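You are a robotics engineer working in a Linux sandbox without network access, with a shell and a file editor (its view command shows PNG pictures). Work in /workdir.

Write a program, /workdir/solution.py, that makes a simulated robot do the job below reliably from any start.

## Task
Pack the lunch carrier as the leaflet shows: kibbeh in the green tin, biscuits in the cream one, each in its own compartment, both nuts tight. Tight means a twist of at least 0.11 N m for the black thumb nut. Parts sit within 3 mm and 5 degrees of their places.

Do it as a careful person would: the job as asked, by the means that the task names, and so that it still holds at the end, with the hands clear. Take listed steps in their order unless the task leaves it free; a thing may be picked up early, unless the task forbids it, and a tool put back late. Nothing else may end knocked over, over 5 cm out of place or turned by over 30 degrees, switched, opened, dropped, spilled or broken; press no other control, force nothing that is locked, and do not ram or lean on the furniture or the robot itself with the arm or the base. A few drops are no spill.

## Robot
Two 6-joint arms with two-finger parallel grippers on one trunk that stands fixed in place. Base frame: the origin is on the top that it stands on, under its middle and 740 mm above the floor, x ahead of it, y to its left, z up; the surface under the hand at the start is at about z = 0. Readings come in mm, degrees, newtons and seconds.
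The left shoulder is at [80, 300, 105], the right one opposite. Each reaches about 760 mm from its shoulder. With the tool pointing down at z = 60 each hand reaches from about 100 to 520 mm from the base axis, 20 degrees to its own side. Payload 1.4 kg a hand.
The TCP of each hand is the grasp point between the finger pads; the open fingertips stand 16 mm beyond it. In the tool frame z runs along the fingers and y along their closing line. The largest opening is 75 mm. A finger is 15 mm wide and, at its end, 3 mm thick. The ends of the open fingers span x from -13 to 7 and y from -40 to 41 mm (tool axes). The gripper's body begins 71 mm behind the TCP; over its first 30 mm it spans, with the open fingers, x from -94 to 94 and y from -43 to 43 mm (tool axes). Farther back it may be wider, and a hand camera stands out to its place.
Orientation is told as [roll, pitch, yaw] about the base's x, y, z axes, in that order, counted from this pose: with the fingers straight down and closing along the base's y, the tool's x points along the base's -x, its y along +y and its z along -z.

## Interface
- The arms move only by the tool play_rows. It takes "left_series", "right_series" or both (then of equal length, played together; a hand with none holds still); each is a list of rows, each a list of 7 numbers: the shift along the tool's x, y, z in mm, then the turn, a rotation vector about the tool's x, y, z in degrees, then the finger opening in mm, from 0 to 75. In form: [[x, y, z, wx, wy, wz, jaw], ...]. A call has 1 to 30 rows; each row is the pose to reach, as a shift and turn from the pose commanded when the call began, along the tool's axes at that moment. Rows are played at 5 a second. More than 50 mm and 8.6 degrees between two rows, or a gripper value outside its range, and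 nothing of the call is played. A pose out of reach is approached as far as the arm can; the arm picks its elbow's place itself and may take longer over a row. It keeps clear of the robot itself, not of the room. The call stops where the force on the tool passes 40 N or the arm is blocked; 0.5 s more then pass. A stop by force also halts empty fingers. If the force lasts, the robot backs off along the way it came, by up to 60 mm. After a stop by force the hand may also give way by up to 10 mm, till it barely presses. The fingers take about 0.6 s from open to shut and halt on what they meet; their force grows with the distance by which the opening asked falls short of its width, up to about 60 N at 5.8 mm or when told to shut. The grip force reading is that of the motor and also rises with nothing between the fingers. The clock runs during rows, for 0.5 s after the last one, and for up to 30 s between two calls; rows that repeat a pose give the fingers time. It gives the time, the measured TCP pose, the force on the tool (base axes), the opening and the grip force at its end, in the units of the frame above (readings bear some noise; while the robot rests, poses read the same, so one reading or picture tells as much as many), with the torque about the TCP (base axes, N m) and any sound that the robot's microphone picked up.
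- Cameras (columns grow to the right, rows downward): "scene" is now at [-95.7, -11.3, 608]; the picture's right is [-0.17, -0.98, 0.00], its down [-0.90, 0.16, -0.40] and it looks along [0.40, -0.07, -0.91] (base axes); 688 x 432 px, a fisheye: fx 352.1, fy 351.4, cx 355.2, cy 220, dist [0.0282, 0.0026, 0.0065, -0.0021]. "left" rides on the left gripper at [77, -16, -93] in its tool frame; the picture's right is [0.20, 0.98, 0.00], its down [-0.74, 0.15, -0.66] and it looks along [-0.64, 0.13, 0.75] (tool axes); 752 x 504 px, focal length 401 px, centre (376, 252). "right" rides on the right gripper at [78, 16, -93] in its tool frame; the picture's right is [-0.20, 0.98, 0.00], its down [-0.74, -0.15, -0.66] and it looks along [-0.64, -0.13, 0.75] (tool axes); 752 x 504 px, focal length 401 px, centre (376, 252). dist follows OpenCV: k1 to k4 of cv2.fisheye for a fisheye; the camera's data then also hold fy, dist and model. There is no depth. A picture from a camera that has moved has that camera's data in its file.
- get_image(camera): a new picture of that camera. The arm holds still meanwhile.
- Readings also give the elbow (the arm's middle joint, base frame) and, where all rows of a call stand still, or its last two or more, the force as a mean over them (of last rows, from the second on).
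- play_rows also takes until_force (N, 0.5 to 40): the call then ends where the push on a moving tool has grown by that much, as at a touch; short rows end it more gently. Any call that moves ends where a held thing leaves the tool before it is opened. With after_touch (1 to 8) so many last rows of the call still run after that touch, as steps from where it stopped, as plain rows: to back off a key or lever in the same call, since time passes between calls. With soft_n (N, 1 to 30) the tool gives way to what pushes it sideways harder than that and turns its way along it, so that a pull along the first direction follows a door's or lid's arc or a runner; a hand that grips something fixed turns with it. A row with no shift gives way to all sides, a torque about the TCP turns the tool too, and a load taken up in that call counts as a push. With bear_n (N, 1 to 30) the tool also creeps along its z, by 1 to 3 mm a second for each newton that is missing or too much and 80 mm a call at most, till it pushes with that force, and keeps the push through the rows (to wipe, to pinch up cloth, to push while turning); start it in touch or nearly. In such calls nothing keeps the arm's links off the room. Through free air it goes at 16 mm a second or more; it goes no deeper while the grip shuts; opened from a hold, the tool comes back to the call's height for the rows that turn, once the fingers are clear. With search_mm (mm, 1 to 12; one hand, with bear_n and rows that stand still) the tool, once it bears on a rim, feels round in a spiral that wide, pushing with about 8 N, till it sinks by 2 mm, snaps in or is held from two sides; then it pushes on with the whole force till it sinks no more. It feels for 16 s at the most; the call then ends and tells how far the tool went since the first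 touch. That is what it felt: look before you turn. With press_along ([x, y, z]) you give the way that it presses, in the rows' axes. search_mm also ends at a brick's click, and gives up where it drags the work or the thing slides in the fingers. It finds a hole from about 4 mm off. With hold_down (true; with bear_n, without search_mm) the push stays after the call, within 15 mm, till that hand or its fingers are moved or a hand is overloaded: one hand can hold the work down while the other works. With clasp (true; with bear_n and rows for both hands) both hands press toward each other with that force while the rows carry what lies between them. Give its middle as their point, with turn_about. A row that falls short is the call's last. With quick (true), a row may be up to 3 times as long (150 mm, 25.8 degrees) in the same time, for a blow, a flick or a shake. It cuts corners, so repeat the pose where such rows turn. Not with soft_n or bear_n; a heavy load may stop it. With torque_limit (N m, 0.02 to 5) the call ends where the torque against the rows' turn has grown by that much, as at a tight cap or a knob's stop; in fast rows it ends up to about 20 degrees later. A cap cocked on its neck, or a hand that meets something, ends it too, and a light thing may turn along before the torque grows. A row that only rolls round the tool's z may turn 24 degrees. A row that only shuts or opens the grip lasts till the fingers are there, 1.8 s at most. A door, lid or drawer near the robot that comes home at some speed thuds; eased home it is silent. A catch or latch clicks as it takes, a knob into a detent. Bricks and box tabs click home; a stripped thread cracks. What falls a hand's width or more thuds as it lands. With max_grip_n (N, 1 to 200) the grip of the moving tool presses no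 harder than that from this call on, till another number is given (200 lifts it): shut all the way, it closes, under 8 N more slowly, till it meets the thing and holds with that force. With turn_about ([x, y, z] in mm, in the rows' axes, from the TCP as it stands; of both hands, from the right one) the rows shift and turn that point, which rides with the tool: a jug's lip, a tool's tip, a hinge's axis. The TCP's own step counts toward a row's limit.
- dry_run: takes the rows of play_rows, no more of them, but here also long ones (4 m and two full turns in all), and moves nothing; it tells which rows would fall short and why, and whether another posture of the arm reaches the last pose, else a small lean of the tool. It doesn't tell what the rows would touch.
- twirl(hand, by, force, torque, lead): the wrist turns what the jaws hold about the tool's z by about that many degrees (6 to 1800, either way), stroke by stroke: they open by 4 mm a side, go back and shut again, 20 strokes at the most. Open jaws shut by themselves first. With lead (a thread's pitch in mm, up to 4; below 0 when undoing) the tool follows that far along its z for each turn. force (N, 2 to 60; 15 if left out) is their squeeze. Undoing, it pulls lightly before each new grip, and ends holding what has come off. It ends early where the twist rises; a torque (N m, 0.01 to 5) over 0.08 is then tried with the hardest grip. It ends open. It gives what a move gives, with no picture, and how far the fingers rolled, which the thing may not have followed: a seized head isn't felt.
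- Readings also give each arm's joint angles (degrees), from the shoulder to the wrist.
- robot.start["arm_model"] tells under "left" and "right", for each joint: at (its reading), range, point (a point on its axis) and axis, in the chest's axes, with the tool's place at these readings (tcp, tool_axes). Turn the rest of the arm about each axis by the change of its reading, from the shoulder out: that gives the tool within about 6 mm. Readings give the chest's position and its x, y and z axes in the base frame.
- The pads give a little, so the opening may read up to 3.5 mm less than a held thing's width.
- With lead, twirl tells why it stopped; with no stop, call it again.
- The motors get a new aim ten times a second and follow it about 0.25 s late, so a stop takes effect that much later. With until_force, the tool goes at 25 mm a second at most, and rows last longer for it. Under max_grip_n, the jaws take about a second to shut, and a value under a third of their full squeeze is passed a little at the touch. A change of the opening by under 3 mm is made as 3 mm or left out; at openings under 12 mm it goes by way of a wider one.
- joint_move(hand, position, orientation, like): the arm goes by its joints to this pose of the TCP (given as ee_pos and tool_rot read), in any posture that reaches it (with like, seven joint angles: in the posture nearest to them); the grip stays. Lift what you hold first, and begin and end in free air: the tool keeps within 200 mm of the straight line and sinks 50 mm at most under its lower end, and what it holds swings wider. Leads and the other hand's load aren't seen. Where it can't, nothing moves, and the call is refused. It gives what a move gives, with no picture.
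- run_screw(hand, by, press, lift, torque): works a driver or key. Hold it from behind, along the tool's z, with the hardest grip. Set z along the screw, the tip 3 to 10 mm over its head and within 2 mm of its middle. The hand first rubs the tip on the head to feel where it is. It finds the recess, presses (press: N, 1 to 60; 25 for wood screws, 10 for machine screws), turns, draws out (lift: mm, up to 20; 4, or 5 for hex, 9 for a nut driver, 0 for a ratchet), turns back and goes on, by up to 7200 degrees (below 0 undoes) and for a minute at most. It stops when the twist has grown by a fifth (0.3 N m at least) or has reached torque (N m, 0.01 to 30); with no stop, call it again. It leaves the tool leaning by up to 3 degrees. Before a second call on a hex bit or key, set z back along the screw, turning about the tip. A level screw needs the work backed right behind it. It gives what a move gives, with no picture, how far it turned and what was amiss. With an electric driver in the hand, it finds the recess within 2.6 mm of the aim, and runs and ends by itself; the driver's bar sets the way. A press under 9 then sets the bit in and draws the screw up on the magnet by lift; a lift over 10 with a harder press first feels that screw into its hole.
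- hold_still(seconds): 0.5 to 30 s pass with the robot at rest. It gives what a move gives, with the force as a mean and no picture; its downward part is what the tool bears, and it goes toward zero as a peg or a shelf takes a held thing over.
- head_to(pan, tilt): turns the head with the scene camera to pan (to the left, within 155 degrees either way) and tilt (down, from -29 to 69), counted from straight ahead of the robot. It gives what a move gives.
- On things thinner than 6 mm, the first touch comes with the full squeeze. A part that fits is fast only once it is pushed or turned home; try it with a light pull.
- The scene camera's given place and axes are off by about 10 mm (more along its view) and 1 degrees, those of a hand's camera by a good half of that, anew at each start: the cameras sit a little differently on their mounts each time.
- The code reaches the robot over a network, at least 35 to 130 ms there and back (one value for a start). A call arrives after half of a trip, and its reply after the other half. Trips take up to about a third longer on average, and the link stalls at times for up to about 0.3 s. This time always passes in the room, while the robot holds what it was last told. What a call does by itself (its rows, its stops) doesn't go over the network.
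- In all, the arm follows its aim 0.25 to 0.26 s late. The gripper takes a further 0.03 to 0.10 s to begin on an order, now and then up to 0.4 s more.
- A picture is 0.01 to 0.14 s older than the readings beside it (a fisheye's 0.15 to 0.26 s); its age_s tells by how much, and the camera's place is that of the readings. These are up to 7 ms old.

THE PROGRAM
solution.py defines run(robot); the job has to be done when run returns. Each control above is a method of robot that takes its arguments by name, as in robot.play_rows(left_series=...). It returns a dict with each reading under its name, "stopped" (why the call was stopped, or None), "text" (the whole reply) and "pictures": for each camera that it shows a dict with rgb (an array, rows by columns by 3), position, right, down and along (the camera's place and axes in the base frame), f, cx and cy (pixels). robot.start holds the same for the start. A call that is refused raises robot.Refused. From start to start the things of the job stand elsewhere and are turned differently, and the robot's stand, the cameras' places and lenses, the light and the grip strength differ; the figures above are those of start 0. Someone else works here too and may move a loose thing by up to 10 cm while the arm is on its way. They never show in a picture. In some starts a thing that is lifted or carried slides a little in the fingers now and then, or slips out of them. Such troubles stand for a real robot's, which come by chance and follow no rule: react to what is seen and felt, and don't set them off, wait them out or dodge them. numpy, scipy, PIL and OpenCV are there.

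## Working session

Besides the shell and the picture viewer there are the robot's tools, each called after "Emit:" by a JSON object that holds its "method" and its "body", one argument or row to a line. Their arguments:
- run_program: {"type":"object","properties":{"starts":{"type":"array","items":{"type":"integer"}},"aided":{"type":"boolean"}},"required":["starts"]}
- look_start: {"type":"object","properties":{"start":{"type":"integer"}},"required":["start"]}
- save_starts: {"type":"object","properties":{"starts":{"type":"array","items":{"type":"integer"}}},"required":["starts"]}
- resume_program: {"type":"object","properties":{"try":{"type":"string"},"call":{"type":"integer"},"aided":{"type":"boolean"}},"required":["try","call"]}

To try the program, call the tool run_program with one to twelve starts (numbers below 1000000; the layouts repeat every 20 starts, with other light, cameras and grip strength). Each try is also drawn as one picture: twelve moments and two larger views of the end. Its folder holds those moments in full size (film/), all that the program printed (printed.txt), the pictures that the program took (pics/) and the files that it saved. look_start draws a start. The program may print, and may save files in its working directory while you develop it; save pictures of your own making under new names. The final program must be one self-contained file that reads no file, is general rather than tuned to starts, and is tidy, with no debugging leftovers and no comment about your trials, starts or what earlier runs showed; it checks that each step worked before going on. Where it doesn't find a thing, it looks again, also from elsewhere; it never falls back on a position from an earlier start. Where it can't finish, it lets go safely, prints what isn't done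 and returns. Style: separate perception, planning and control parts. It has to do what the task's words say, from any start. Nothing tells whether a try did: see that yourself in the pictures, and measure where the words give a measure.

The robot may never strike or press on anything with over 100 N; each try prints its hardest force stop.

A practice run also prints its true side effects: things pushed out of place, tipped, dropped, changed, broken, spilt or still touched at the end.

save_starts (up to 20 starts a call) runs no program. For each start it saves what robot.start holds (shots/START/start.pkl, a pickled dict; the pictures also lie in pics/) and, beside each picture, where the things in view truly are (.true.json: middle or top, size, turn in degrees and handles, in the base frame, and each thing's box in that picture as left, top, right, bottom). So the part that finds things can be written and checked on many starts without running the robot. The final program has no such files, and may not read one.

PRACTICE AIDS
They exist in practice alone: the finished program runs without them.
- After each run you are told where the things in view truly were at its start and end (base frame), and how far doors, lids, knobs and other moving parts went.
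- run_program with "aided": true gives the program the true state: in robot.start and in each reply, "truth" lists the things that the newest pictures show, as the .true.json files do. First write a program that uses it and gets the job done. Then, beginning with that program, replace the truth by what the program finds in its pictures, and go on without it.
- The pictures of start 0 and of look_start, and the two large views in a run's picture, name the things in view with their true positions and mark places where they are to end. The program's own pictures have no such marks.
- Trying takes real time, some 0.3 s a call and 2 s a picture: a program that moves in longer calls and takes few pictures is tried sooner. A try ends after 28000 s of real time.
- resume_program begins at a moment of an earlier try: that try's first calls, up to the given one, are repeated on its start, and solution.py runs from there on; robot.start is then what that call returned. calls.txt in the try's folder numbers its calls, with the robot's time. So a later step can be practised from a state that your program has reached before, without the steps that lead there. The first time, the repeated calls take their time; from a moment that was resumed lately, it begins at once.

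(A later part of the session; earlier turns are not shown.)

```bash
cd /workdir && cat src/h_job.py
```

```text
# ======================================================================================
# The job: looking about
# ======================================================================================

class Failure(Exception):
    """The job cannot be finished."""


class Astray(Trouble):
    """The carrier is not where it was."""


class Lookout:
    """Moves the cameras about, to find things and to learn the robot's errors."""

    def __init__(self, robot, crew):
        self.robot, self.crew = robot, crew
        self.scene, self.planner = crew.scene, crew.planner
        self.head_error = np.eye(4)

    def head_picture(self):
        blockers = [(MAST, np.eye(4)), (STANDS, np.eye(4))]
        for arm in self.crew.arms.values():
            blockers += [(arm_shape(arm.kinematics, arm.joints), np.eye(4)), (HAND, arm.pose), (finger_shape(75), arm.pose)]
        picture = Picture(self.robot.get_image(camera="scene")["pictures"]["scene"], None, blockers)
        picture.pose = picture.pose @ self.head_error
        return picture

    def take_stock(self, picture):
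        overhead = Overhead(picture)
        self.scene.discover(picture, overhead)
        self.scene.map_clutter(overhead)

    def begin(self):
        """Finds the things roughly, calibrates the arms and the head on the large ones, and finds the rest anew."""
        self.crew.park()
        self.robot.head_to(pan=0, tilt=64)
        self.robot.hold_still(seconds=0.5)
        self.take_stock(self.head_picture())
        if self.scene.carrier is None:
            self.search(FRAME)
        adjustment = Adjustment([arm.calibration for arm in self.crew.arms.values()])
        large = [thing for thing in self.scene.things if not thing.kind.small]
        for arm in self.crew.arms.values():
            shots = []
            for joints, jaw in zip(self.planner.tour(arm.side, arm.joints), itertools.cycle((75, 55, 25))):
                self.crew.go(arm, joints, jaw)
                shots.append(arm.shot())
            arm.calibration.fit_mount(shots)
            if sum(adjustment.observe(arm.calibration, shot, large) for shot in shots) < 4:
                raise Trouble(f"the {arm.side} camera saw too little to be calibrated")
        self.crew.park()
        picture = self.head_picture()
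        self.head_error = head_correction(picture, list(adjustment.anchors))
        picture.pose = picture.pose @ self.head_error
        self.scene.loose = [thing for thing in self.scene.loose if thing in adjustment.anchors]
        self.take_stock(picture)

    def survey(self):
        """Looks over the table with the arms out of the way, and into the carrier if a thing was lost near it."""
        self.crew.park()
        picture = self.head_picture()
        carrier = self.scene.carrier
        carrier.loosen()
        if not carrier.measure(picture, least=0.5):
            carrier.relocate(picture)
        carrier.loosen()
        lost = self.scene.lost
        if lost and length((lost.middle - carrier.frame.middle)[:2]) < 170:
            self.search_carrier(lost.kind)
        self.scene.lost = None
        self.take_stock(picture)

    def inspect(self, point, distances=(230, 280)):
        """A hand camera's picture of a point, or None if neither arm can show it."""
        found = self.planner.viewpoint(point, distances, self.crew.joints)
        if found is None:
            return None
        arm = self.crew.arms[found[0]]
        self.crew.go(arm, found[1], 75)
        return arm.look()

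    def search_carrier(self, kind):
        """Looks on and in the carrier for a thing that may have fallen there."""
        carrier = self.scene.carrier
        picture = self.inspect(apply(carrier.frame.pose, [0, 0, carrier.free_seats(kind)[0].pose[2, 3] + 10]))
        if picture and carrier.measure(picture):
            self.scene.discover_on_carrier(picture, kind)
        carrier.loosen()

    def search(self, kind):
        """Looks from one place after another until a missing thing of this kind turns up."""
        lacking = self.scene.lacking(kind)
        for picture in self.outlooks():
            self.scene.discover(picture)
            if self.scene.lacking(kind) < lacking:
                return
        if self.scene.carrier:
            self.search_carrier(kind)
        if self.scene.lacking(kind) == lacking:
            raise Failure(f"a {kind.name} is nowhere to be seen")

    def outlooks(self):
        self.crew.park()
        yield self.head_picture()
        for azimuth in (10, -75):
            for arm in self.crew.arms.values():
                self.crew.lead(arm, np.array([azimuth, *PARKED[1:]]))
            yield self.head_picture()
        for x, y in sorted(itertools.product((-20, 130, 280, 430), range(-540, 541, 180)), key=lambda p: abs(p[1]) - p[0]):
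            picture = self.inspect(np.array([x, y, 10.0]))
            if picture:
                yield picture


# ======================================================================================
# The job: packing
# ======================================================================================

class Packer:
    """Brings the parts to their seats."""

    NUDGES = ((0, 0), (0, 0), (1.5, 0), (-1.5, 0), (0, 1.5), (0, -1.5))

    def __init__(self, crew, lookout):
        self.crew, self.lookout = crew, lookout
        self.scene, self.planner = crew.scene, crew.planner

    def fill(self, kind, remaining):
        """Packs things of a kind till no more than so many of their seats remain free."""
        for _ in range(8):
            if len(self.scene.carrier.free_seats(kind)) <= remaining:
                return
            self.advance(kind)
        raise Trouble(f"the {kind.name} gets no nearer to its seat")

    def advance(self, kind):
        """Takes a thing of this kind to its seat, or a step nearer to it."""
        if self.scene.held is None:
            self.fetch(kind)
        for arm in self.crew.arms.values():
            if arm.hold is not None:
                choice = self.planner.seating(arm.side, kind, arm.hold)[1]
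                if choice:
                    self.seat(arm, *choice)
                else:
                    self.set_down(arm)

    def choose(self, things):
        pick = self.planner.next_pick(things, self.crew.joints)
        if pick is None:
            self.scene.loose = [thing for thing in self.scene.loose if thing not in things]
            raise Trouble(f"neither arm can get hold of the {things[0].kind.name}")
        return pick

    def fetch(self, kind):
        handling = HANDLING[kind]
        if not self.scene.loose_ones(kind):
            self.lookout.search(kind)
            return
        pick = self.choose(self.scene.loose_ones(kind))
        arm, thing = self.crew.arms[pick.side], pick.thing
        with self.crew.attempt(arm, thing.pose @ pick.grasp):
            self.crew.reach(arm, way_to(thing, pick.grasp)[0], handling.opening)
        if not self.scene.update(arm.look(), thing):
            raise Trouble(f"the {kind.name} is not where it was")
        pick = self.choose([thing])
        if pick.side == arm.side:
            with self.crew.attempt(arm, thing.pose @ pick.grasp):
                self.take(arm, thing, pick.grasp)

    def take(self, arm, thing, grasp):
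        handling = HANDLING[thing.kind]
        self.crew.reach(arm, way_to(thing, grasp)[1])
        if not self.scene.follow(arm.look(), thing, 4 * STEP_DOUBT):
            raise Trouble(f"the {thing.kind.name} has moved")
        _, hovering, gripping = way_to(thing, grasp)
        if arm.descend(gripping) > 4.5:
            raise Trouble(f"the fingers met something above the {thing.kind.name}")
        if not arm.grip(handling):
            arm.open(handling.opening)
            raise Trouble(f"the fingers missed the {thing.kind.name}")
        self.scene.take(thing)
        arm.hold = inverse(grasp)
        arm.move(hovering)
        self.check_hold(arm)

    def check_hold(self, arm):
        """Measures how the thing lies in the fingers, and gives the picture."""
        picture = arm.look()
        held = self.scene.held
        held.pose = arm.pose @ arm.hold
        if not (arm.feels(HANDLING[held.kind]) and self.scene.follow_held(picture, arm.pose)):
            raise Trouble(f"the {held.kind.name} has left the fingers")
        arm.hold = inverse(arm.pose) @ held.pose
        return picture

    def measure_carrier(self, picture):
        if not self.scene.carrier.measure(picture, [self.scene.held] if self.scene.held else []):
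            raise Astray("the carrier is not where it was")

    def line_up(self, arm, seat, goal, planned):
        """Brings the held part over its seat by sight, and gives the tool's pose with the part seated."""
        for attempt in range(5):
            self.measure_carrier(self.check_hold(arm))
            if np.any(np.array(gap_between(inverse(planned), inverse(arm.hold))) > (6, 7)):
                raise Trouble(f"the {seat.kind.name} has slid in the fingers")
            _, hovering, seated = way_into(self.scene.carrier.frame, seat, goal, arm.hold)
            error = nudge_between(arm.pose, hovering)
            if attempt and length(error[:2]) < 1.5 and length(error[3:]) < 1.0:
                break
            if error[2] > -3:
                arm.move(shift(z=6) @ hovering)
            arm.descend(hovering, 2.5)
        return seated

    def seat(self, arm, seat, goal):
        carrier, thing, planned = self.scene.carrier, self.scene.held, arm.hold
        carrier.loosen()
        arriving, _, seated = way_into(carrier.frame, seat, goal, planned)
        with self.crew.attempt(arm, seated):
            self.crew.reach(arm, arriving)
            for nudge in self.NUDGES:
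                seated = shift(*carrier.frame.pose[:3, :2] @ nudge) @ self.line_up(arm, seat, goal, planned)
                arriving = shift(z=7) @ arm.pose
                if self.insert(arm, seat, seated):
                    break
                arm.move(arriving)
            else:
                raise Trouble(f"the {thing.kind.name} does not go in")
        self.let_go(arm)
        self.scene.lost = thing
        arm.move(way_to(thing, inverse(thing.pose) @ arm.pose)[1])
        if not carrier.admit(arm.look(), seat, thing):
            raise Trouble(f"the {thing.kind.name} does not sit as it should")
        self.scene.lost = None
        if arriving[2, 3] > arm.pose[2, 3]:
            arm.move(arriving)

    def insert(self, arm, seat, seated):
        """Lowers the held part into its seat; False if it is caught on the way."""
        depth = seat.entry - seat.pose[2, 3]
        if depth > 12 and not HANDLING[seat.kind].drop:
            if arm.descend(shift(z=depth - 7) @ seated, 2.0) > 2.4:
                return False
            hold = arm.hold
            self.measure_carrier(self.check_hold(arm))
            if gap_between(hold, arm.hold)[1] > 1.6:
                return False
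        return arm.descend(seated, 2.5) < 3

    def back_off(self, arm):
        """Lifts the hand straight out of whatever it is in, and finds out whether it still holds its thing."""
        shapes = [(finger_shape(round(arm.gap)), arm.pose)]
        if arm.hold is not None:
            shapes.append((self.scene.held.shape, arm.pose @ arm.hold))
        elif arm.squeeze > 1:
            arm.open(min(arm.gap + 8, 75))
        tops = [thing.top for thing in self.scene.near(arm.pose[:3, 3], 30, self.scene.held) + [self.scene.lost] if thing]
        height = max(tops, default=30) + 8 - min(shape.lowest(pose) for shape, pose in shapes)
        while height > 0 and arm.kinematics.margin(arm.calibration.joints_for(shift(z=height) @ arm.pose)) < 0:
            height -= 5
        if height > 0:
            arm.rise(height)
        if arm.hold is not None:
            try:
                self.check_hold(arm)
            except Trouble:
                if not arm.feels(HANDLING[self.scene.held.kind]) or arm.squeeze < 1:
                    self.scene.lost, self.scene.held, arm.hold = self.scene.held, None, None

    def let_go(self, arm):
        thing = self.scene.held
        thing.pose = arm.pose @ arm.hold
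        thing.doubt = doubt_of([3, 3, 2, 2, 2, 2])
        arm.hold = self.scene.held = None
        arm.open(HANDLING[thing.kind].release)

    def set_down(self, arm):
        """Puts the held thing on a free spot of the table."""
        thing = self.scene.held
        pose = self.planner.stopover(arm.side, thing, arm.hold)[1]
        if pose is None:
            raise Failure(f"there is no place to put the {thing.kind.name} down")
        tool = pose @ inverse(arm.hold)
        with self.crew.attempt(arm, tool):
            self.crew.reach(arm, shift(z=45) @ tool)
            self.check_hold(arm)
            tool = shift(z=thing.shape.lowest(pose) - thing.shape.lowest(tool @ arm.hold)) @ tool
            arm.move(shift(z=16) @ tool)
            arm.descend(tool, 2.0)
        self.let_go(arm)
        arm.open(HANDLING[thing.kind].opening)
        self.scene.loose.append(thing)
        arm.move(shift(z=45) @ tool)


# ======================================================================================
# The job: the nuts
# ======================================================================================

class Fastener:
    """Runs the nuts down their posts and tightens them.

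    One nut alone would lever the handle over the lid's edge, so the first waits just above its seat till
    the second bears. The torques are those beyond the wrist's friction, in N m; TIGHT is half as much
    again as is asked, and less than it takes to turn the packed carrier on the table.
    """

    PITCH = 1.0
    SNUG, TIGHT = 0.07, 0.17

    def __init__(self, crew, packer):
        self.crew, self.packer = crew, packer
        self.scene, self.planner = crew.scene, crew.planner
        self.arm = self.seat = self.threading = self.home = self.lags = None

    def tool_at(self, place, yaw):
        return upright(place, yaw) @ self.threading.grasp

    def measure(self):
        """Finds the nut anew, and tells how far it stands above its seat."""
        self.packer.measure_carrier(self.arm.look())
        height = self.scene.carrier.local(self.seat.thing.pose)[2, 3]
        self.seat.pose = shift(*self.seat.pose[:2, 3], height)
        return height - NUT_SEAT

    @contextlib.contextmanager
    def hand_round(self, seat):
        """Has the open fingers round a nut for the time being."""
        self.scene.carrier.loosen()
        self.seat, self.threading = seat, self.planner.threading(seat.thing)
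        if self.threading is None:
            raise Failure("neither arm can turn one of the nuts")
        self.arm = self.crew.arms[self.threading.side]
        with self.crew.attempt(self.arm):
            self.approach()
            yield
        self.arm.rise(26)

    def approach(self):
        """Lowers the open fingers round the nut, and learns how the arm lags at both ends of a stroke."""
        arm, nut, yaws = self.arm, self.seat.thing, self.threading.yaws
        self.crew.reach(arm, shift(z=26) @ self.tool_at(nut.pose[:3, 3], yaws[0]), HANDLING[NUT].release + 2)
        self.measure()
        arm.descend(shift(z=10) @ self.tool_at(nut.pose[:3, 3], yaws[0]), 4.0)
        self.measure()
        self.home = nut.pose[:3, 3].copy()
        if arm.descend(self.tool_at(self.home, yaws[0])) > 3:
            raise Trouble("the fingers do not get round the nut")
        self.lags = []
        for way in (yaws[1:], yaws[-2::-1]):
            arm.sweep([self.tool_at(self.home, yaw) for yaw in way], arm.lag)
            self.lags.append(arm.lag)

    def stroke(self, yaws, torque):
        """Turns the nut through some yaws and takes the fingers back; True if its twist reached the torque.

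        The stroke also draws the light carrier back to where it stood, so that it does not wander.
        """
        arm, start = self.arm, self.seat.thing.pose[:3, 3]
        if length((self.tool_at(start, yaws[0]) - arm.pose)[:2, 3]) > 1.2:
            arm.move(self.tool_at(start, yaws[0]))
        if not arm.grip(HANDLING[NUT]):
            raise Trouble("the fingers missed the nut")
        angle = yaws[0] - yaws[-1]
        share = angle / np.ptp(self.threading.yaws)
        end = start + share * (self.home - start) * [1, 1, 0] - UP * self.PITCH * angle / 360
        poses = [self.tool_at(place, yaw) for place, yaw in zip(np.linspace(start, end, len(yaws)), yaws)]
        reached = False
        try:
            arm.sweep(poses[1:], self.lags[0], torque_limit=torque)
        except Halt as halt:
            if "torque" not in str(halt):
                raise
            reached = True
        arm.open(HANDLING[NUT].release)
        self.swing_back()
        return reached

    def swing_back(self):
        arm, first = self.arm, self.threading.yaws[0]
        nut = arm.pose @ inverse(self.threading.grasp)
        angle = wrap(first - yaw_of(nut))
        shares = np.linspace(0, 1, int(abs(angle) / STROKE_STEP) + 3)[1:]
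        end = np.append(self.home[:2], self.seat.thing.pose[2, 3])
        arm.sweep([self.tool_at(nut[:3, 3] + share * (end - nut[:3, 3]), first - (1 - share) * angle) for share in shares],
                  self.lags[1])
        self.lags[1] = arm.lag

    def run_down(self, seat, leave=-np.inf):
        """Turns a nut till it stands so far above its seat, or bears on the handle."""
        with self.hand_round(seat):
            self.turn_down(leave)

    def turn_down(self, leave):
        heights, snugs = [], 0
        while True:
            heights.append(self.measure())
            if heights[-1] < leave or snugs >= (1 if heights[-1] < 1.5 else 3):
                return
            recent = heights[-int(1200 / np.ptp(self.threading.yaws)):]
            if len(recent) < len(heights) and recent[0] - recent[-1] < 1.0:
                raise Trouble("a nut does not run down its post")
            snugs = snugs + 1 if self.stroke(self.threading.yaws, self.SNUG) else 0

    def tighten(self, seat, loose):
        """Twists a nut in short, slow strokes till it resists twice in a row or takes the carrier along.

        A loose one is run down first. Tells whether it was tight already.
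        """
        carrier = self.scene.carrier
        with self.hand_round(seat):
            if loose:
                self.turn_down(-np.inf)
            self.measure()
            yielded = resisted = 0
            while resisted < 2:
                if yielded > 15:
                    raise Trouble("a nut does not get tight")
                heading = yaw_of(carrier.frame.pose)
                reached = self.stroke(self.threading.yaws[0] - np.arange(0, 22, 3), self.TIGHT)
                carrier.allow_swing(seat.thing.middle, 6)
                self.measure()
                reached |= abs(wrap(yaw_of(carrier.frame.pose) - heading)) > 5
                yielded, resisted = (yielded, resisted + 1) if reached else (yielded + 1, 0)
        return not loose and yielded == 0


# ======================================================================================
# The job as a whole
# ======================================================================================

class Job:
    PATIENCE = 8

    def __init__(self, robot):
        self.scene = Scene()
        self.crew = Crew(robot, self.scene)
        self.lookout = Lookout(robot, self.crew)
        self.packer = Packer(self.crew, self.lookout)
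        self.fastener = Fastener(self.crew, self.packer)
        self.fastened = False

    def do(self):
        self.persist(self.lookout.begin)
        self.pack()
        self.fasten()
        self.persist(self.crew.park)

    def pack(self):
        seats = self.scene.carrier.seats
        for number, seat in enumerate(seats, 1):
            self.persist(self.packer.fill, seat.kind, sum(later.kind is seat.kind for later in seats[number:]))

    def fasten(self):
        """Tightens the nuts by turns, till one is found to have stayed tight."""
        first, second = (seat for seat in self.scene.carrier.seats if seat.kind is NUT)
        self.persist(self.fastener.run_down, first, 1.0)
        self.persist(self.fastener.run_down, second)
        self.persist(self.fastener.tighten, first, True)
        for seat in (second, first) * 3:
            if self.persist(self.fastener.tighten, seat, False):
                self.fastened = True
                return
        raise Failure("each nut comes loose as the other is tightened")

    def persist(self, step, *arguments):
        """Runs a step, and after each trouble recovers and runs it again."""
        for _ in range(self.PATIENCE):
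            try:
                return step(*arguments)
            except Trouble as trouble:
                reason = str(trouble)
                with contextlib.suppress(Trouble):
                    self.recover(trouble)
        raise Failure(reason)

    def recover(self, trouble):
        for arm in self.crew.arms.values():
            self.packer.back_off(arm)
        if self.scene.carrier and (self.scene.held is None or isinstance(trouble, Astray)):
            self.lookout.survey()

    def give_up(self):
        """Puts down what is held, and takes the hands away."""
        for arm in self.crew.arms.values():
            for _ in range(3):
                with contextlib.suppress(Trouble, Failure):
                    self.packer.back_off(arm)
                    if arm.hold is not None:
                        self.packer.set_down(arm)
                    self.crew.park(arm.side)
                    break

    def undone(self):
        carrier = self.scene.carrier
        left = [f"{len(carrier.free_seats(kind)) if carrier else kind.count} x {kind.name} not packed"
                for kind in KINDS[1:] if carrier is None or carrier.free_seats(kind)]
        return left + ([] if self.fastened else ["nuts not tightened"])


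def run(robot):
    job = Job(robot)
    try:
        job.do()
    except Failure as failure:
        job.give_up()
        print(f"Stopped, as {failure}. Not done: {', '.join(job.undone()) or 'taking the hands clear'}.")
    else:
        print("The lunch carrier is packed and both nuts are tight.")
```

```bash
cd /workdir && cat src/g_control.py
```

```text
# ======================================================================================
# Control
# ======================================================================================

class Trouble(Exception):
    """A step did not go as planned."""


class Halt(Trouble):
    """The robot ended a move early."""


class Arm:
    """Moves one arm. Poses are true ones, unless they are called readings or commands."""

    ROW = np.array([30.0, 6.5])
    ROWS_PER_CALL = 26

    def __init__(self, robot, side):
        self.robot, self.side = robot, side
        self.calibration = Calibration(side)
        self.kinematics = self.calibration.kinematics
        self.note(robot.start)
        self.command = self.reading
        self.calibration.home = self.joints
        self.jaw = 75.0
        self.hold = None

    def note(self, reply):
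        roll, pitch, yaw = reply[f"{self.side}_tool_rot"]
        self.reading = pose_of(about_z(yaw) @ about_y(pitch) @ about_x(roll) @ TOOL_DOWN, reply[f"{self.side}_ee_pos"])
        self.gap = float(reply[f"{self.side}_finger_gap"])
        self.squeeze = float(reply[f"{self.side}_finger_force"])
        self.moment = float(reply[f"{self.side}_moment"][2])

    @property
    def joints(self):
        return self.kinematics.solve(self.reading)

    @property
    def pose(self):
        return self.calibration.true_pose(self.reading)

    def reading_for(self, pose):
        joints = self.calibration.joints_for(pose)
        if joints is None:
            raise Trouble(f"the {self.side} arm does not reach that far")
        return self.kinematics.forward(joints)

    def play(self, commands, jaws=None, **options):
        """Plays commanded poses, each with an opening, and raises Halt if the robot ends them early."""
        rows = list(zip(commands, jaws or itertools.repeat(self.jaw)))
        for first in range(0, len(rows), self.ROWS_PER_CALL):
            batch = rows[first:first + self.ROWS_PER_CALL]
            series = [[*untwist(inverse(self.command) @ command).tolist(), float(jaw)] for command, jaw in batch]
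            try:
                reply = self.robot.play_rows(**{f"{self.side}_series": series}, **options)
            except self.robot.Refused as refusal:
                raise Halt(str(refusal)) from refusal
            self.note(reply)
            self.command, self.jaw = batch[-1]
            reason = reply["stopped"] or next((f"{key}: {reply[key]}" for key in reply if "out of reach" in key), None)
            if reason or np.any(np.array(gap_between(self.command, self.reading)) > (15, 5)):
                self.command = self.reading
            if reason:
                raise Halt(reason)

    def travel(self, postures, jaw=None):
        """Goes through postures, easing off and in."""
        postures = [self.kinematics.solve(self.command), *postures]
        joints = np.concatenate([np.linspace(first, second, 20) for first, second in zip(postures, postures[1:])])
        poses = [self.kinematics.forward(posture) for posture in joints]
        effort = np.cumsum([0] + [np.max(gap_between(*pair) / self.ROW) + 1e-6 for pair in zip(poses, poses[1:])])
        count = int(effort[-1]) + 3
        strides = np.minimum(np.minimum(np.arange(count), np.arange(count)[::-1]) + 1, 3)
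        marks = np.cumsum(strides) / strides.sum() * effort[-1]
        rows = np.stack([np.interp(marks, effort, column) for column in joints.T], 1)
        self.play([self.kinematics.forward(row) for row in rows], [jaw] * count if jaw else None)

    def move(self, pose, step=10.0):
        """Goes a short way in a straight line, allowing for the present lag."""
        end = nudged(self.command, nudge_between(self.reading, self.reading_for(pose)))
        count = int(np.max(np.array(gap_between(self.command, end)) / (step, 4))) + 1
        self.play([blend(self.command, end, (index + 1) / count) for index in range(count)])

    def rise(self, height):
        self.move(shift(z=height) @ self.pose)

    def descend(self, goal, step=3.0):
        """Goes down the vertical through a pose, steering by the readings; tells how far above it that ended."""
        height = self.pose[2, 3] - goal[2, 3]
        marks = [self.reading_for(shift(z=above) @ goal) for above in np.linspace(height, 0, int(abs(height) / step) + 2)]
        for here, ahead in zip(marks, marks[1:]):
            error = nudge_between(self.reading, here)
            if -error[2] > 2.4 + 0.04 * (marks[0][2, 3] - here[2, 3]):
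                break
            self.play([nudged(self.command, error * [0.7, 0.7, 0, 0.7, 0.7, 0.7] + nudge_between(here, ahead))])
        return self.pose[2, 3] - goal[2, 3]

    @property
    def lag(self):
        """How far the command lies beyond the reading."""
        return nudge_between(self.reading, self.command)

    def sweep(self, poses, lag, **options):
        """Goes through poses, allowing for a lag that changes from the present one to this."""
        shares = np.minimum(np.arange(1, len(poses) + 1) / 4, 1)
        self.play([nudged(self.reading_for(pose), self.lag + share * (lag - self.lag)) for pose, share in zip(poses, shares)],
                  **options)

    def open(self, jaw, **options):
        self.play([self.command], [jaw], **options)

    def grip(self, handling):
        """Shuts the fingers, on brittle things a little more at each try till they just press; False if they miss."""
        if handling.brittle:
            for jaw in np.arange(34.5, handling.gaps[0], -0.5):
                self.open(38.5, max_grip_n=handling.force)
                self.open(jaw)
                if self.squeeze > 1.4:
                    return True
            return False
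        self.open(0, max_grip_n=handling.force)
        return self.feels(handling)

    def feels(self, handling):
        """Whether the fingers read as they do on such a thing."""
        return handling.gaps[0] <= self.gap <= handling.gaps[1]

    def shot(self):
        self.note(self.robot.hold_still(seconds=0.5))
        return Shot(self.robot.get_image(camera=self.side)["pictures"][self.side], self.reading, self.gap)

    def look(self):
        return self.calibration.picture(self.shot())


class Crew:
    """Both arms: one works, along clear routes, while the other is parked."""

    def __init__(self, robot, scene):
        self.arms = {side: Arm(robot, side) for side in SIDES}
        self.scene = scene
        self.planner = Planner(scene, {side: arm.calibration for side, arm in self.arms.items()})

    @property
    def joints(self):
        return {side: arm.joints for side, arm in self.arms.items()}

    @contextlib.contextmanager
    def attempt(self, arm, pose=None):
        """Tells the planner if a step toward this pose fails, or else where, so that it tries another way next."""
        try:
            yield
        except Trouble:
            self.planner.setbacks[arm.side].append(arm.pose if pose is None else pose)
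            raise

    def lead(self, arm, joints, jaw=None):
        load = None if arm.hold is None else (self.scene.held.shape, arm.hold)
        route = self.planner.room(arm.side).route(arm.joints, joints, round(max(jaw or 0, arm.gap)), load)
        if route is None:
            raise Trouble(f"the {arm.side} arm has no clear way")
        arm.travel(route[1:], jaw)

    def park(self, *sides):
        for side in sides or SIDES:
            if np.abs(self.arms[side].joints - PARKED).max() > 3:
                self.lead(self.arms[side], PARKED)

    def go(self, arm, joints, jaw=None):
        self.park(*[side for side in SIDES if side != arm.side])
        self.lead(arm, joints, jaw)

    def reach(self, arm, pose, jaw=None):
        joints = arm.calibration.joints_for(pose)
        if arm.kinematics.margin(joints) < -1:
            raise Trouble(f"the {arm.side} arm does not reach that far")
        self.go(arm, joints, jaw)
```

```bash
cd /workdir && cat src/d_survey.py
```

```text
# ======================================================================================
# Perception: finding things on the table
# ======================================================================================

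def wood_among(tints):
    """The wood's tint in one picture's light."""
    warm = (tints[:, 1] > 0.08) & (tints[:, 1] < 0.35) & (tints[:, 2] > 0.2)
    return np.median(tints[warm], 0).astype(np.float32) if warm.sum() > 50 else np.float32([4.9, 0.19, 0.36])


def likeness(kind, colours, wood, shadow=0.0):
    """How like the kind's colour some colours are, if they may be darker by a shadow."""
    errors = tint_of(colours) - wood - kind.tint
    errors[..., 0] += np.clip(-errors[..., 0], 0, shadow)
    return np.exp(-0.5 * length(errors / kind.leeway) ** 2)


def disc(radius):
    cells = np.arange(-int(radius / Overhead.CELL), int(radius / Overhead.CELL) + 1) * Overhead.CELL
    return (np.hypot(*np.meshgrid(cells, cells)) <= radius).astype(np.uint8)


class Overhead:
    """A picture redrawn as a map of the table: rows run along x, columns along y."""

    CELL = 3.0
    PLACES = np.stack(np.meshgrid(np.arange(-130, 640, CELL), np.arange(-690, 690, CELL), indexing="ij"), -1)

    def __init__(self, picture):
        self.picture = picture
        self.seen = self.shown(12)
        self.seen &= length(self.points(0) - picture.eye) < 4.0 * picture.eye[2]
        tints = tint_of(self.colours(0))
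        self.wood = wood_among(tints[self.seen])
        self.tints = cv2.blur(tints - self.wood, (2, 2))
        bleached = np.clip(self.tints[..., :1], 0, 0.6) * [0.15, -0.12, -0.12]
        self.wooden = self.seen & np.all(np.abs(self.tints - bleached) < [0.75, 0.14, 0.15], -1)

    def points(self, height):
        return np.dstack([self.PLACES, np.full(self.PLACES.shape[:2], height)])

    def shown(self, height, things=()):
        return self.picture.shows(self.points(height).reshape(-1, 3), things).reshape(self.PLACES.shape[:2])

    def colours(self, height):
        return self.picture.sample(self.picture.rgb, self.picture.project(self.points(height)))

    def mean_over(self, values, kernel):
        """The mean of the values that are in view, under a kernel around each cell."""
        kernel = kernel.astype(np.float32)
        total, area = (cv2.filter2D((layer * self.seen).astype(np.float32), -1, kernel) for layer in (values, 1.0))
        return total / np.maximum(area, 0.4 * kernel.sum())

    def candidates(self, kind):
        """Places where the kind's colour stands out amid wood, the clearest first."""
        colours = self.colours(kind.patch[0, 2] + 4)
        alike = likeness(kind, colours, self.wood)
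        if kind.small:
            ground = cv2.medianBlur(colours.astype(np.uint8), 27).astype(np.float32)
            alike *= np.clip((tint_of(colours) - tint_of(ground)) @ kind.contrast, 0, 1)
        inner, outer = kind.spot
        ring = disc(outer + 12)
        ring -= np.pad(disc(outer), (len(ring) - len(disc(outer))) // 2)
        scores = self.mean_over(alike, disc(inner)) - self.mean_over(alike, ring)
        scores *= np.clip(self.mean_over(self.wooden, ring) / 0.55, 0, 1) ** 2 * self.seen
        peaks = (scores > 0.1) & (scores >= cv2.dilate(scores, disc(outer)))
        order = np.argsort(-scores[peaks])
        return list(zip(self.PLACES[peaks][order], scores[peaks][order]))

    def boards(self):
        """Where the wood is the paler one of the boards."""
        paleness = cv2.GaussianBlur(self.tints @ np.float32([0.15, -1, -0.5]), (0, 0), 1.5)
        values = paleness[self.wooden & (self.PLACES[..., 0] > 100)]
        split = values.mean()
        for _ in range(8):
            split = (np.median(values[values < split]) + np.median(values[values >= split])) / 2
        return paleness > split


def has_its_colour(picture, thing):
    points = apply(thing.pose, thing.kind.patch)
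    points = points[picture.shows(points)]
    if len(points) == 0:
        return True
    colour = np.median(picture.sample(picture.rgb, picture.project(points)[None])[0], 0)
    wood = wood_among(tint_of(picture.rgb[::6, ::6].reshape(-1, 3)))
    return likeness(thing.kind, colour, wood, 1.0 if picture.close else 0.0) > 0.002


def share_in_view(picture, thing, others=()):
    return picture.shows(apply(thing.pose, thing.shape.cloud[::4]), others).mean()


def resting(kind, middle, tilt=0.0, yaw=0.0, ground=4.0):
    """A thing of this kind that lies with its middle above a point."""
    thing = Thing(kind, pose_of(about_z(yaw) @ about_y(tilt)))
    thing.pose = shift(middle[0] - thing.middle[0], middle[1] - thing.middle[1], ground - thing.bottom) @ thing.pose
    return thing


def level(thing):
    """Takes a thing that seems all but upright as upright."""
    if tilt_of(thing.pose) < (8 if thing.kind.small else 2):
        thing.pose = upright(thing.middle - about_z(yaw_of(thing.pose)) @ thing.shape.middle, yaw_of(thing.pose))


def fit_swung(picture, thing, doubt, pivot, axis, angles, others=()):
    """Fits a thing from starts that are swung by each of some angles, till one fits very well; keeps the best."""
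    start, found = thing.pose, []
    for angle in angles:
        thing.pose = turned_about(start, pivot, angle * axis)
        result = fit(picture, [thing], doubt, others=others)
        found.append((result.overall - 0.01 * np.sqrt(abs(angle)), result, thing.pose))
        if result.overall > 0.76 or (abs(angle) > 10 and max(option[0] for option in found) > 0.5):
            break
    _, result, thing.pose = max(found, key=lambda option: option[0])
    return result


def refit(picture, thing, doubt, others):
    """The match and the fitted copy of one thing; a handle is hard to place end-on, and a tin's dividers form a cross."""
    found = Thing(thing.kind, thing.pose)
    angles = (0, 2, -2, 4, -4) if thing.kind is HANDLE and picture.close else (0,)
    result = fit_swung(picture, found, doubt, thing.middle, thing.pose[:3, 1], angles, others)
    if thing.shape is GREEN_TIN.shape:
        twin = Thing(thing.kind, found.pose @ upright((0, 0, 0), 90))
        rival = refine(picture, [twin], [twin.pose], doubt, others)
        if rival.support > result.support + 5 * thing.sure:
            found, result = twin, rival
    found.doubt = result.doubt
    return result.overall * (result.evidence[0] > 3), found


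def identify(picture, kind, middle, spread, tilt=0, ground=4.0, others=()):
    """The match and the fit of a kind that lies with a tilt about a place; spread is that place's covariance."""
    doubt = doubt_of([0, 0, 0, 2, 2, 72.0 if 0 < tilt < 180 else 1.0 if kind.round else 36.0])
    doubt[:3, :3] = spread
    return refit(picture, resting(kind, middle, tilt, ground=ground), doubt, others)


@dataclass(eq=False)
class Seat:
    """A part's place in the frame's axes, the height at which it begins to go in, and who sits there."""
    kind: Kind
    pose: np.ndarray
    entry: float
    thing: Thing = None


class Carrier:
    """The frame with the parts that have been put on it; each has some play, as shifts and turns, in its seat."""

    PLAY = {GREEN_TIN: (0.6, 0.6, 0.2, 0.15, 0.15, 0.4), CREAM_TIN: (0.6, 0.6, 0.3, 0.2, 0.2, 0.4),
            KIBBEH: (2, 2, 1, 2, 2, 1), BISCUIT: (2, 2, 1, 2, 2, 1), LID: (1.1, 1.1, 0.7, 0.5, 0.5, 1),
            HANDLE: (0.7, 0.7, 1.2, 4, 0.6, 0.5), NUT: (0.3, 0.3, 0.7, 1, 1, 1)}

    def __init__(self, frame):
        self.frame = frame
        quarters = list(itertools.product((23, -23), (23, -23)))
        self.seats = [Seat(GREEN_TIN, shift(z=8), 90), *[Seat(KIBBEH, shift(x, y, 12), 48) for x, y in quarters],
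                      Seat(CREAM_TIN, shift(z=48), 90), *[Seat(BISCUIT, shift(x, y, 52), 88) for x, y in quarters],
                      Seat(LID, shift(z=82), 88), Seat(HANDLE, shift(z=LID_TOP), POST_TOP),
                      *[Seat(NUT, shift(end * POST_X, 0, THREAD_START), POST_TOP) for end in ENDS]]
        self.doubt = None
        self.loosen()

    @property
    def things(self):
        return [self.frame] + [seat.thing for seat in self.seats if seat.thing]

    def free_seats(self, kind):
        return [seat for seat in self.seats if seat.kind is kind and not seat.thing]

    def spread(self, common, share=1.0):
        """The joint doubt from one about the whole stack and from a share of each part's play."""
        return joint_doubt(self.things, common, [doubt_of(share * np.array(self.PLAY[thing.kind]), self.frame.pose[:3, :3])
                                                 for thing in self.things[1:]])

    def arrange(self, doubt):
        """Takes all parts to be in the middle of their seats, on a frame that has this doubt."""
        for seat in self.seats:
            if seat.thing:
                seat.thing.pose = self.frame.pose @ seat.pose
        self.doubt = self.spread(doubt)

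    def loosen(self, spread=3.0, swing=1.5):
        """Forgets the fine measurements, which hold only for the posture in which they were taken."""
        self.frame.pose = upright(self.frame.pose[:3, 3] * [1, 1, 0], yaw_of(self.frame.pose))
        self.arrange(doubt_of([spread, spread, 1.5, 0.5, 0.5, swing]))

    def allow_swing(self, point, angle):
        """Minds that the stack may have turned round a point by about this angle."""
        arm = lever(self.frame.pose[:3, 3] - point)
        self.doubt = self.doubt + self.spread(arm @ doubt_of([1, 1, 0, 0, 0, angle]) @ arm.T, 0.0)

    def measure(self, picture, others=(), least=0.35):
        """Fits the whole stack, and gives the fit if it is there."""
        before = [thing.pose for thing in self.things]
        result = fit(picture, self.things, self.doubt + self.spread(STEP_DOUBT, 0.2), others)
        if result.overall < least:
            for thing, pose in zip(self.things, before):
                thing.pose = pose
            return None
        self.doubt = result.doubt
        return result

    def relocate(self, picture):
        """Finds the stack anew, where it was or else up to a hand's width from there."""
        for spread in (5, 45):
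            self.loosen(spread, 14)
            if self.measure(picture, least=0.5):
                break
        self.loosen()

    def local(self, pose):
        return inverse(self.frame.pose) @ pose

    def admit(self, picture, seat, thing):
        """Counts a thing as packed if a picture shows it well in a seat, and tells whether it does."""
        seat.thing = thing
        number = self.things.index(thing)
        self.arrange(self.doubt[:6, :6])
        part = slice(6 * number, 6 * number + 6)
        self.doubt[part, part] += doubt_of([0, 0, 2, 0, 0, 0] if seat.entry == POST_TOP else [3, 3, 3, 2, 2, 1])
        result = self.measure(picture)
        seen = result and result.match[number] > (0.33 if thing.kind in FOOD else 0.45)
        seat.thing = None
        accepted = bool(seen) and self.accept(seat, thing)
        self.loosen()
        return accepted

    def accept(self, seat, thing):
        """Counts a thing as packed if its pose is that of a seat, and tells whether it is."""
        local = self.local(thing.pose)
        error = local[:3, 3] - seat.pose[:3, 3]
        food = thing.kind in FOOD
        if (length(error[:2]) > (9 if food else 3.5) or error[2] > (4 if food or seat.entry == POST_TOP else 2.5)
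                or tilt_of(local) > 20 or not (thing.kind.round or abs(wrap(yaw_of(local), 180)) < 4)):
            return False
        seat.thing = thing
        if food:
            seat.pose = shift(*error[:2]) @ seat.pose
        return True


STEP_DOUBT = doubt_of([0.5, 0.5, 0.5, 0.2, 0.2, 0.2])
TRIP_DOUBT = doubt_of([4, 4, 2, 1.5, 1.5, 1.5])


class Scene:
    """What is known to be on the table."""

    def __init__(self):
        self.loose = []
        self.held = None
        self.lost = None
        self.carrier = None
        self.mistakes = []
        self.overhead = None
        self.clutter = np.zeros((0, 3))

    @property
    def things(self):
        return self.loose + ([self.held] if self.held else []) + (self.carrier.things if self.carrier else [])

    def loose_ones(self, kind):
        return [thing for thing in self.loose if thing.kind is kind]

    def lacking(self, kind):
        return kind.count - sum(thing.kind is kind for thing in self.things)

    def near(self, place, radius, without=None):
        return [thing for thing in self.things if thing is not without
                and length(thing.middle[:2] - place[:2]) < radius + thing.shape.radius]

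    def taken(self, place, margin):
        """Whether a known thing stands at this place."""
        column = np.array([(*place[:2], z) for z in (8, 14, 20, 30, 50)])
        return any(thing.shape.distance(apply(inverse(thing.pose), column)).min() < margin
                   for thing in self.near(place, margin))

    def discover(self, picture, overhead=None):
        """Adds the things that a picture shows; one seen from close by takes the place of one that is not sure."""
        overhead = overhead or Overhead(picture)
        for kind in KINDS:
            unsure = [thing for thing in self.loose_ones(kind) if picture.close and not thing.sure]
            if self.lacking(kind) + len(unsure) <= 0:
                continue
            found = []
            for place, score in overhead.candidates(kind)[:kind.count + 4]:
                if self.taken(place, 6) or min(length(place - (60, y)) for y in (300, -300)) > 640:
                    continue
                ray = np.append(place, 16) - picture.eye
                spread = np.diag([4.5, 4.5, 1.5]) ** 2 + 16 * np.outer(ray, ray) / ray[2] ** 2
                match, thing = identify(picture, kind, place, spread, others=self.near(place, 120))
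                errors = sum(other is kind and length(where - thing.middle) < 25 for other, where in self.mistakes)
                if match > 0.45 and has_its_colour(picture, thing) and share_in_view(picture, thing) > 0.6:
                    found.append((score * match ** 2 * 0.3 ** errors, thing))
            for merit, thing in sorted(found, key=lambda pair: -pair[0]):
                if merit < 0.06 or self.taken(thing.middle, 8):
                    continue
                if self.lacking(kind) <= 0 and unsure and merit > 0.25 and length(thing.middle - picture.eye) < 250:
                    unsure.sort(key=lambda other: -length(other.middle - thing.middle))
                    self.loose.remove(unsure.pop())
                if self.lacking(kind) > 0:
                    self.add(thing)

    def discover_on_carrier(self, picture, kind):
        """Adds a thing of this kind that lies on the carrier; one that sits well counts as packed."""
        carrier = self.carrier
        seats = carrier.free_seats(kind)
        places = [seat.pose[:2, 3] for seat in seats] + list(itertools.product((-35, 0, 35), repeat=2)) * kind.small
        found = [identify(picture, kind, apply(carrier.frame.pose, [*place, 0]), np.diag([9, 9, 7]) ** 2, tilt,
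                          min(seats[0].pose[2, 3], LID_TOP) + 5, carrier.things) for place in places for tilt in kind.tilts]
        for match, thing in sorted(found, key=lambda pair: -pair[0] - 0.06 * pair[1].standing):
            known = any(other.kind is kind and length(other.middle - thing.middle) < 22 for other in self.things)
            if match > 0.45 and not known and has_its_colour(picture, thing):
                thing.sure = True
                if not any(carrier.accept(seat, thing) for seat in seats):
                    self.loose.append(thing)
                return

    def add(self, thing):
        if thing.kind is FRAME:
            self.carrier = Carrier(thing)
        else:
            self.loose.append(thing)

    def take(self, thing):
        self.loose.remove(thing)
        self.held, thing.views = thing, ()

    def follow_held(self, picture, tool):
        """Measures the held thing, which may have slid or swung between the pads; False if it is not there."""
        held = self.held
        angles = (0,) if held.kind in FOOD else (0, 2, -2, 4, -4, 7, -7, *np.outer(np.arange(12, 90, 8), ENDS).ravel())
        arm = lever(held.pose[:3, 3] - tool[:3, 3])
        doubt = arm @ doubt_of([3, 0.7, 3, 1.5, 0.3 if held.kind in FOOD else 3, 1.5], tool[:3, :3]) @ arm.T
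        return fit_swung(picture, held, doubt, apply(tool, [0, 0, 5]), tool[:3, 1], angles).overall > 0.3

    def follow(self, picture, thing, slack=TRIP_DOUBT):
        """Measures a loose thing anew; False, and nothing changed, if it is not where it was."""
        others = self.near(thing.middle, 100, thing)
        return self.adopt(picture, thing, *refit(picture, thing, thing.doubt + slack, others))

    def examine(self, picture, thing, slack=TRIP_DOUBT):
        """Like follow, but also finds out how a small thing lies, by what fits this and its last views best."""
        others = self.near(thing.middle, 100, thing)
        match, former = refit(picture, thing, thing.doubt + slack, others)
        if not thing.kind.small or (match > 0.8 and thing.standing):
            return self.adopt(picture, thing, match, former)
        ground = thing.bottom if thing.bottom > 24 else np.clip(thing.bottom, 2, 6)
        found = [(match + 0.03, former)] + [identify(picture, thing.kind, thing.middle, np.diag([6, 6, 3]) ** 2, tilt, ground, others)
                                            for tilt in thing.kind.tilts]

        def merit(pair):
            earlier = [refit(view, pair[1], doubt_of([5, 5, 3, 2, 2, 3]), others)[0] for view in thing.views]
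            return np.mean([pair[0], *earlier]) - 0.04 * (not pair[1].standing)

        best = max(found, key=merit)
        thing.views = (*thing.views[-2:], picture)
        return self.adopt(picture, thing, *best)

    @staticmethod
    def adopt(picture, thing, match, found):
        if match < 0.48 or not has_its_colour(picture, found):
            return False
        thing.pose, thing.doubt, thing.sure = found.pose, found.doubt, True
        level(thing)
        return True

    def update(self, picture, target):
        """Brings the target and its neighbours up to date; False if the target is not there."""
        there = self.examine(picture, target)
        if not there:
            self.mistakes.append((target.kind, target.middle))
            self.loose.remove(target)
        for thing in self.near(target.middle, 70, target):
            if (thing in self.loose and share_in_view(picture, thing, self.near(thing.middle, 100, thing)) > 0.9
                    and not self.follow(picture, thing)):
                self.loose.remove(thing)
        self.discover(picture)
        return there

    def map_clutter(self, overhead):
        """Whatever is neither wood nor a known thing stands in the way; the white leaflet leans back."""
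        self.overhead = overhead
        other = (overhead.shown(0, self.things) & overhead.seen & ~overhead.wooden).astype(np.uint8)
        other = cv2.morphologyEx(cv2.morphologyEx(other, cv2.MORPH_CLOSE, disc(4)), cv2.MORPH_OPEN, disc(24))
        ahead = (overhead.PLACES[..., 0] > 400) & (np.abs(overhead.PLACES[..., 1]) < 480)
        white = other & ahead & (overhead.tints[..., 0] > 0.25) & (overhead.tints[..., 2] < -0.2)
        count, labels, stats, _ = cv2.connectedComponentsWithStats(white.astype(np.uint8))
        heights = 55.0 * other
        if count > 1:
            leaflet = np.maximum.accumulate(labels == 1 + stats[1:, cv2.CC_STAT_AREA].argmax(), axis=0)
            heights = np.where(leaflet, 1.9 * overhead.CELL * np.cumsum(leaflet, axis=0), heights)
        points = np.dstack([overhead.PLACES, heights])[::2, ::4].reshape(-1, 3)
        self.clutter = points[points[:, 2] > 0]

    def obstacles(self, without=None):
        return np.concatenate([self.clutter, FIXTURES] + [apply(thing.pose, thing.shape.cloud) for thing in self.things
                                                          if thing is not without and thing is not self.held])

    def free_spots(self, radius, without=None):
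        """Points, well apart, on the table or on a board, that have level bare wood all round."""
        overhead = self.overhead
        places = overhead.PLACES
        bare = overhead.wooden.copy()
        if without is not None:
            bare |= length(places - without.middle[:2]) < without.shape.radius + 15
        on_board = overhead.mean_over(overhead.boards(), disc(radius + 8))
        free = (overhead.mean_over(bare, disc(radius + 8)) > 0.93) & (np.abs(on_board - 0.5) > 0.38)
        vacant = np.ones(bare.shape, np.uint8)
        cells = np.round((self.obstacles(without)[:, :2] - places[0, 0]) / overhead.CELL).astype(int)
        vacant[tuple(cells.clip(0, np.array(bare.shape) - 1).T)] = 0
        room = cv2.distanceTransform(vacant, cv2.DIST_L2, 5) * overhead.CELL
        free &= overhead.seen & (room > radius + 12) & (places[..., 0] > 80)
        spots = []
        for cell in np.argwhere(free)[np.argsort(-room[free])][::3]:
            place = places[tuple(cell)]
            if all(length(place - spot[:2]) > 45 for spot in spots):
                spots.append(np.array([*place, BOARD_HEIGHT * (on_board[tuple(cell)] > 0.5)]))
        return spots
```

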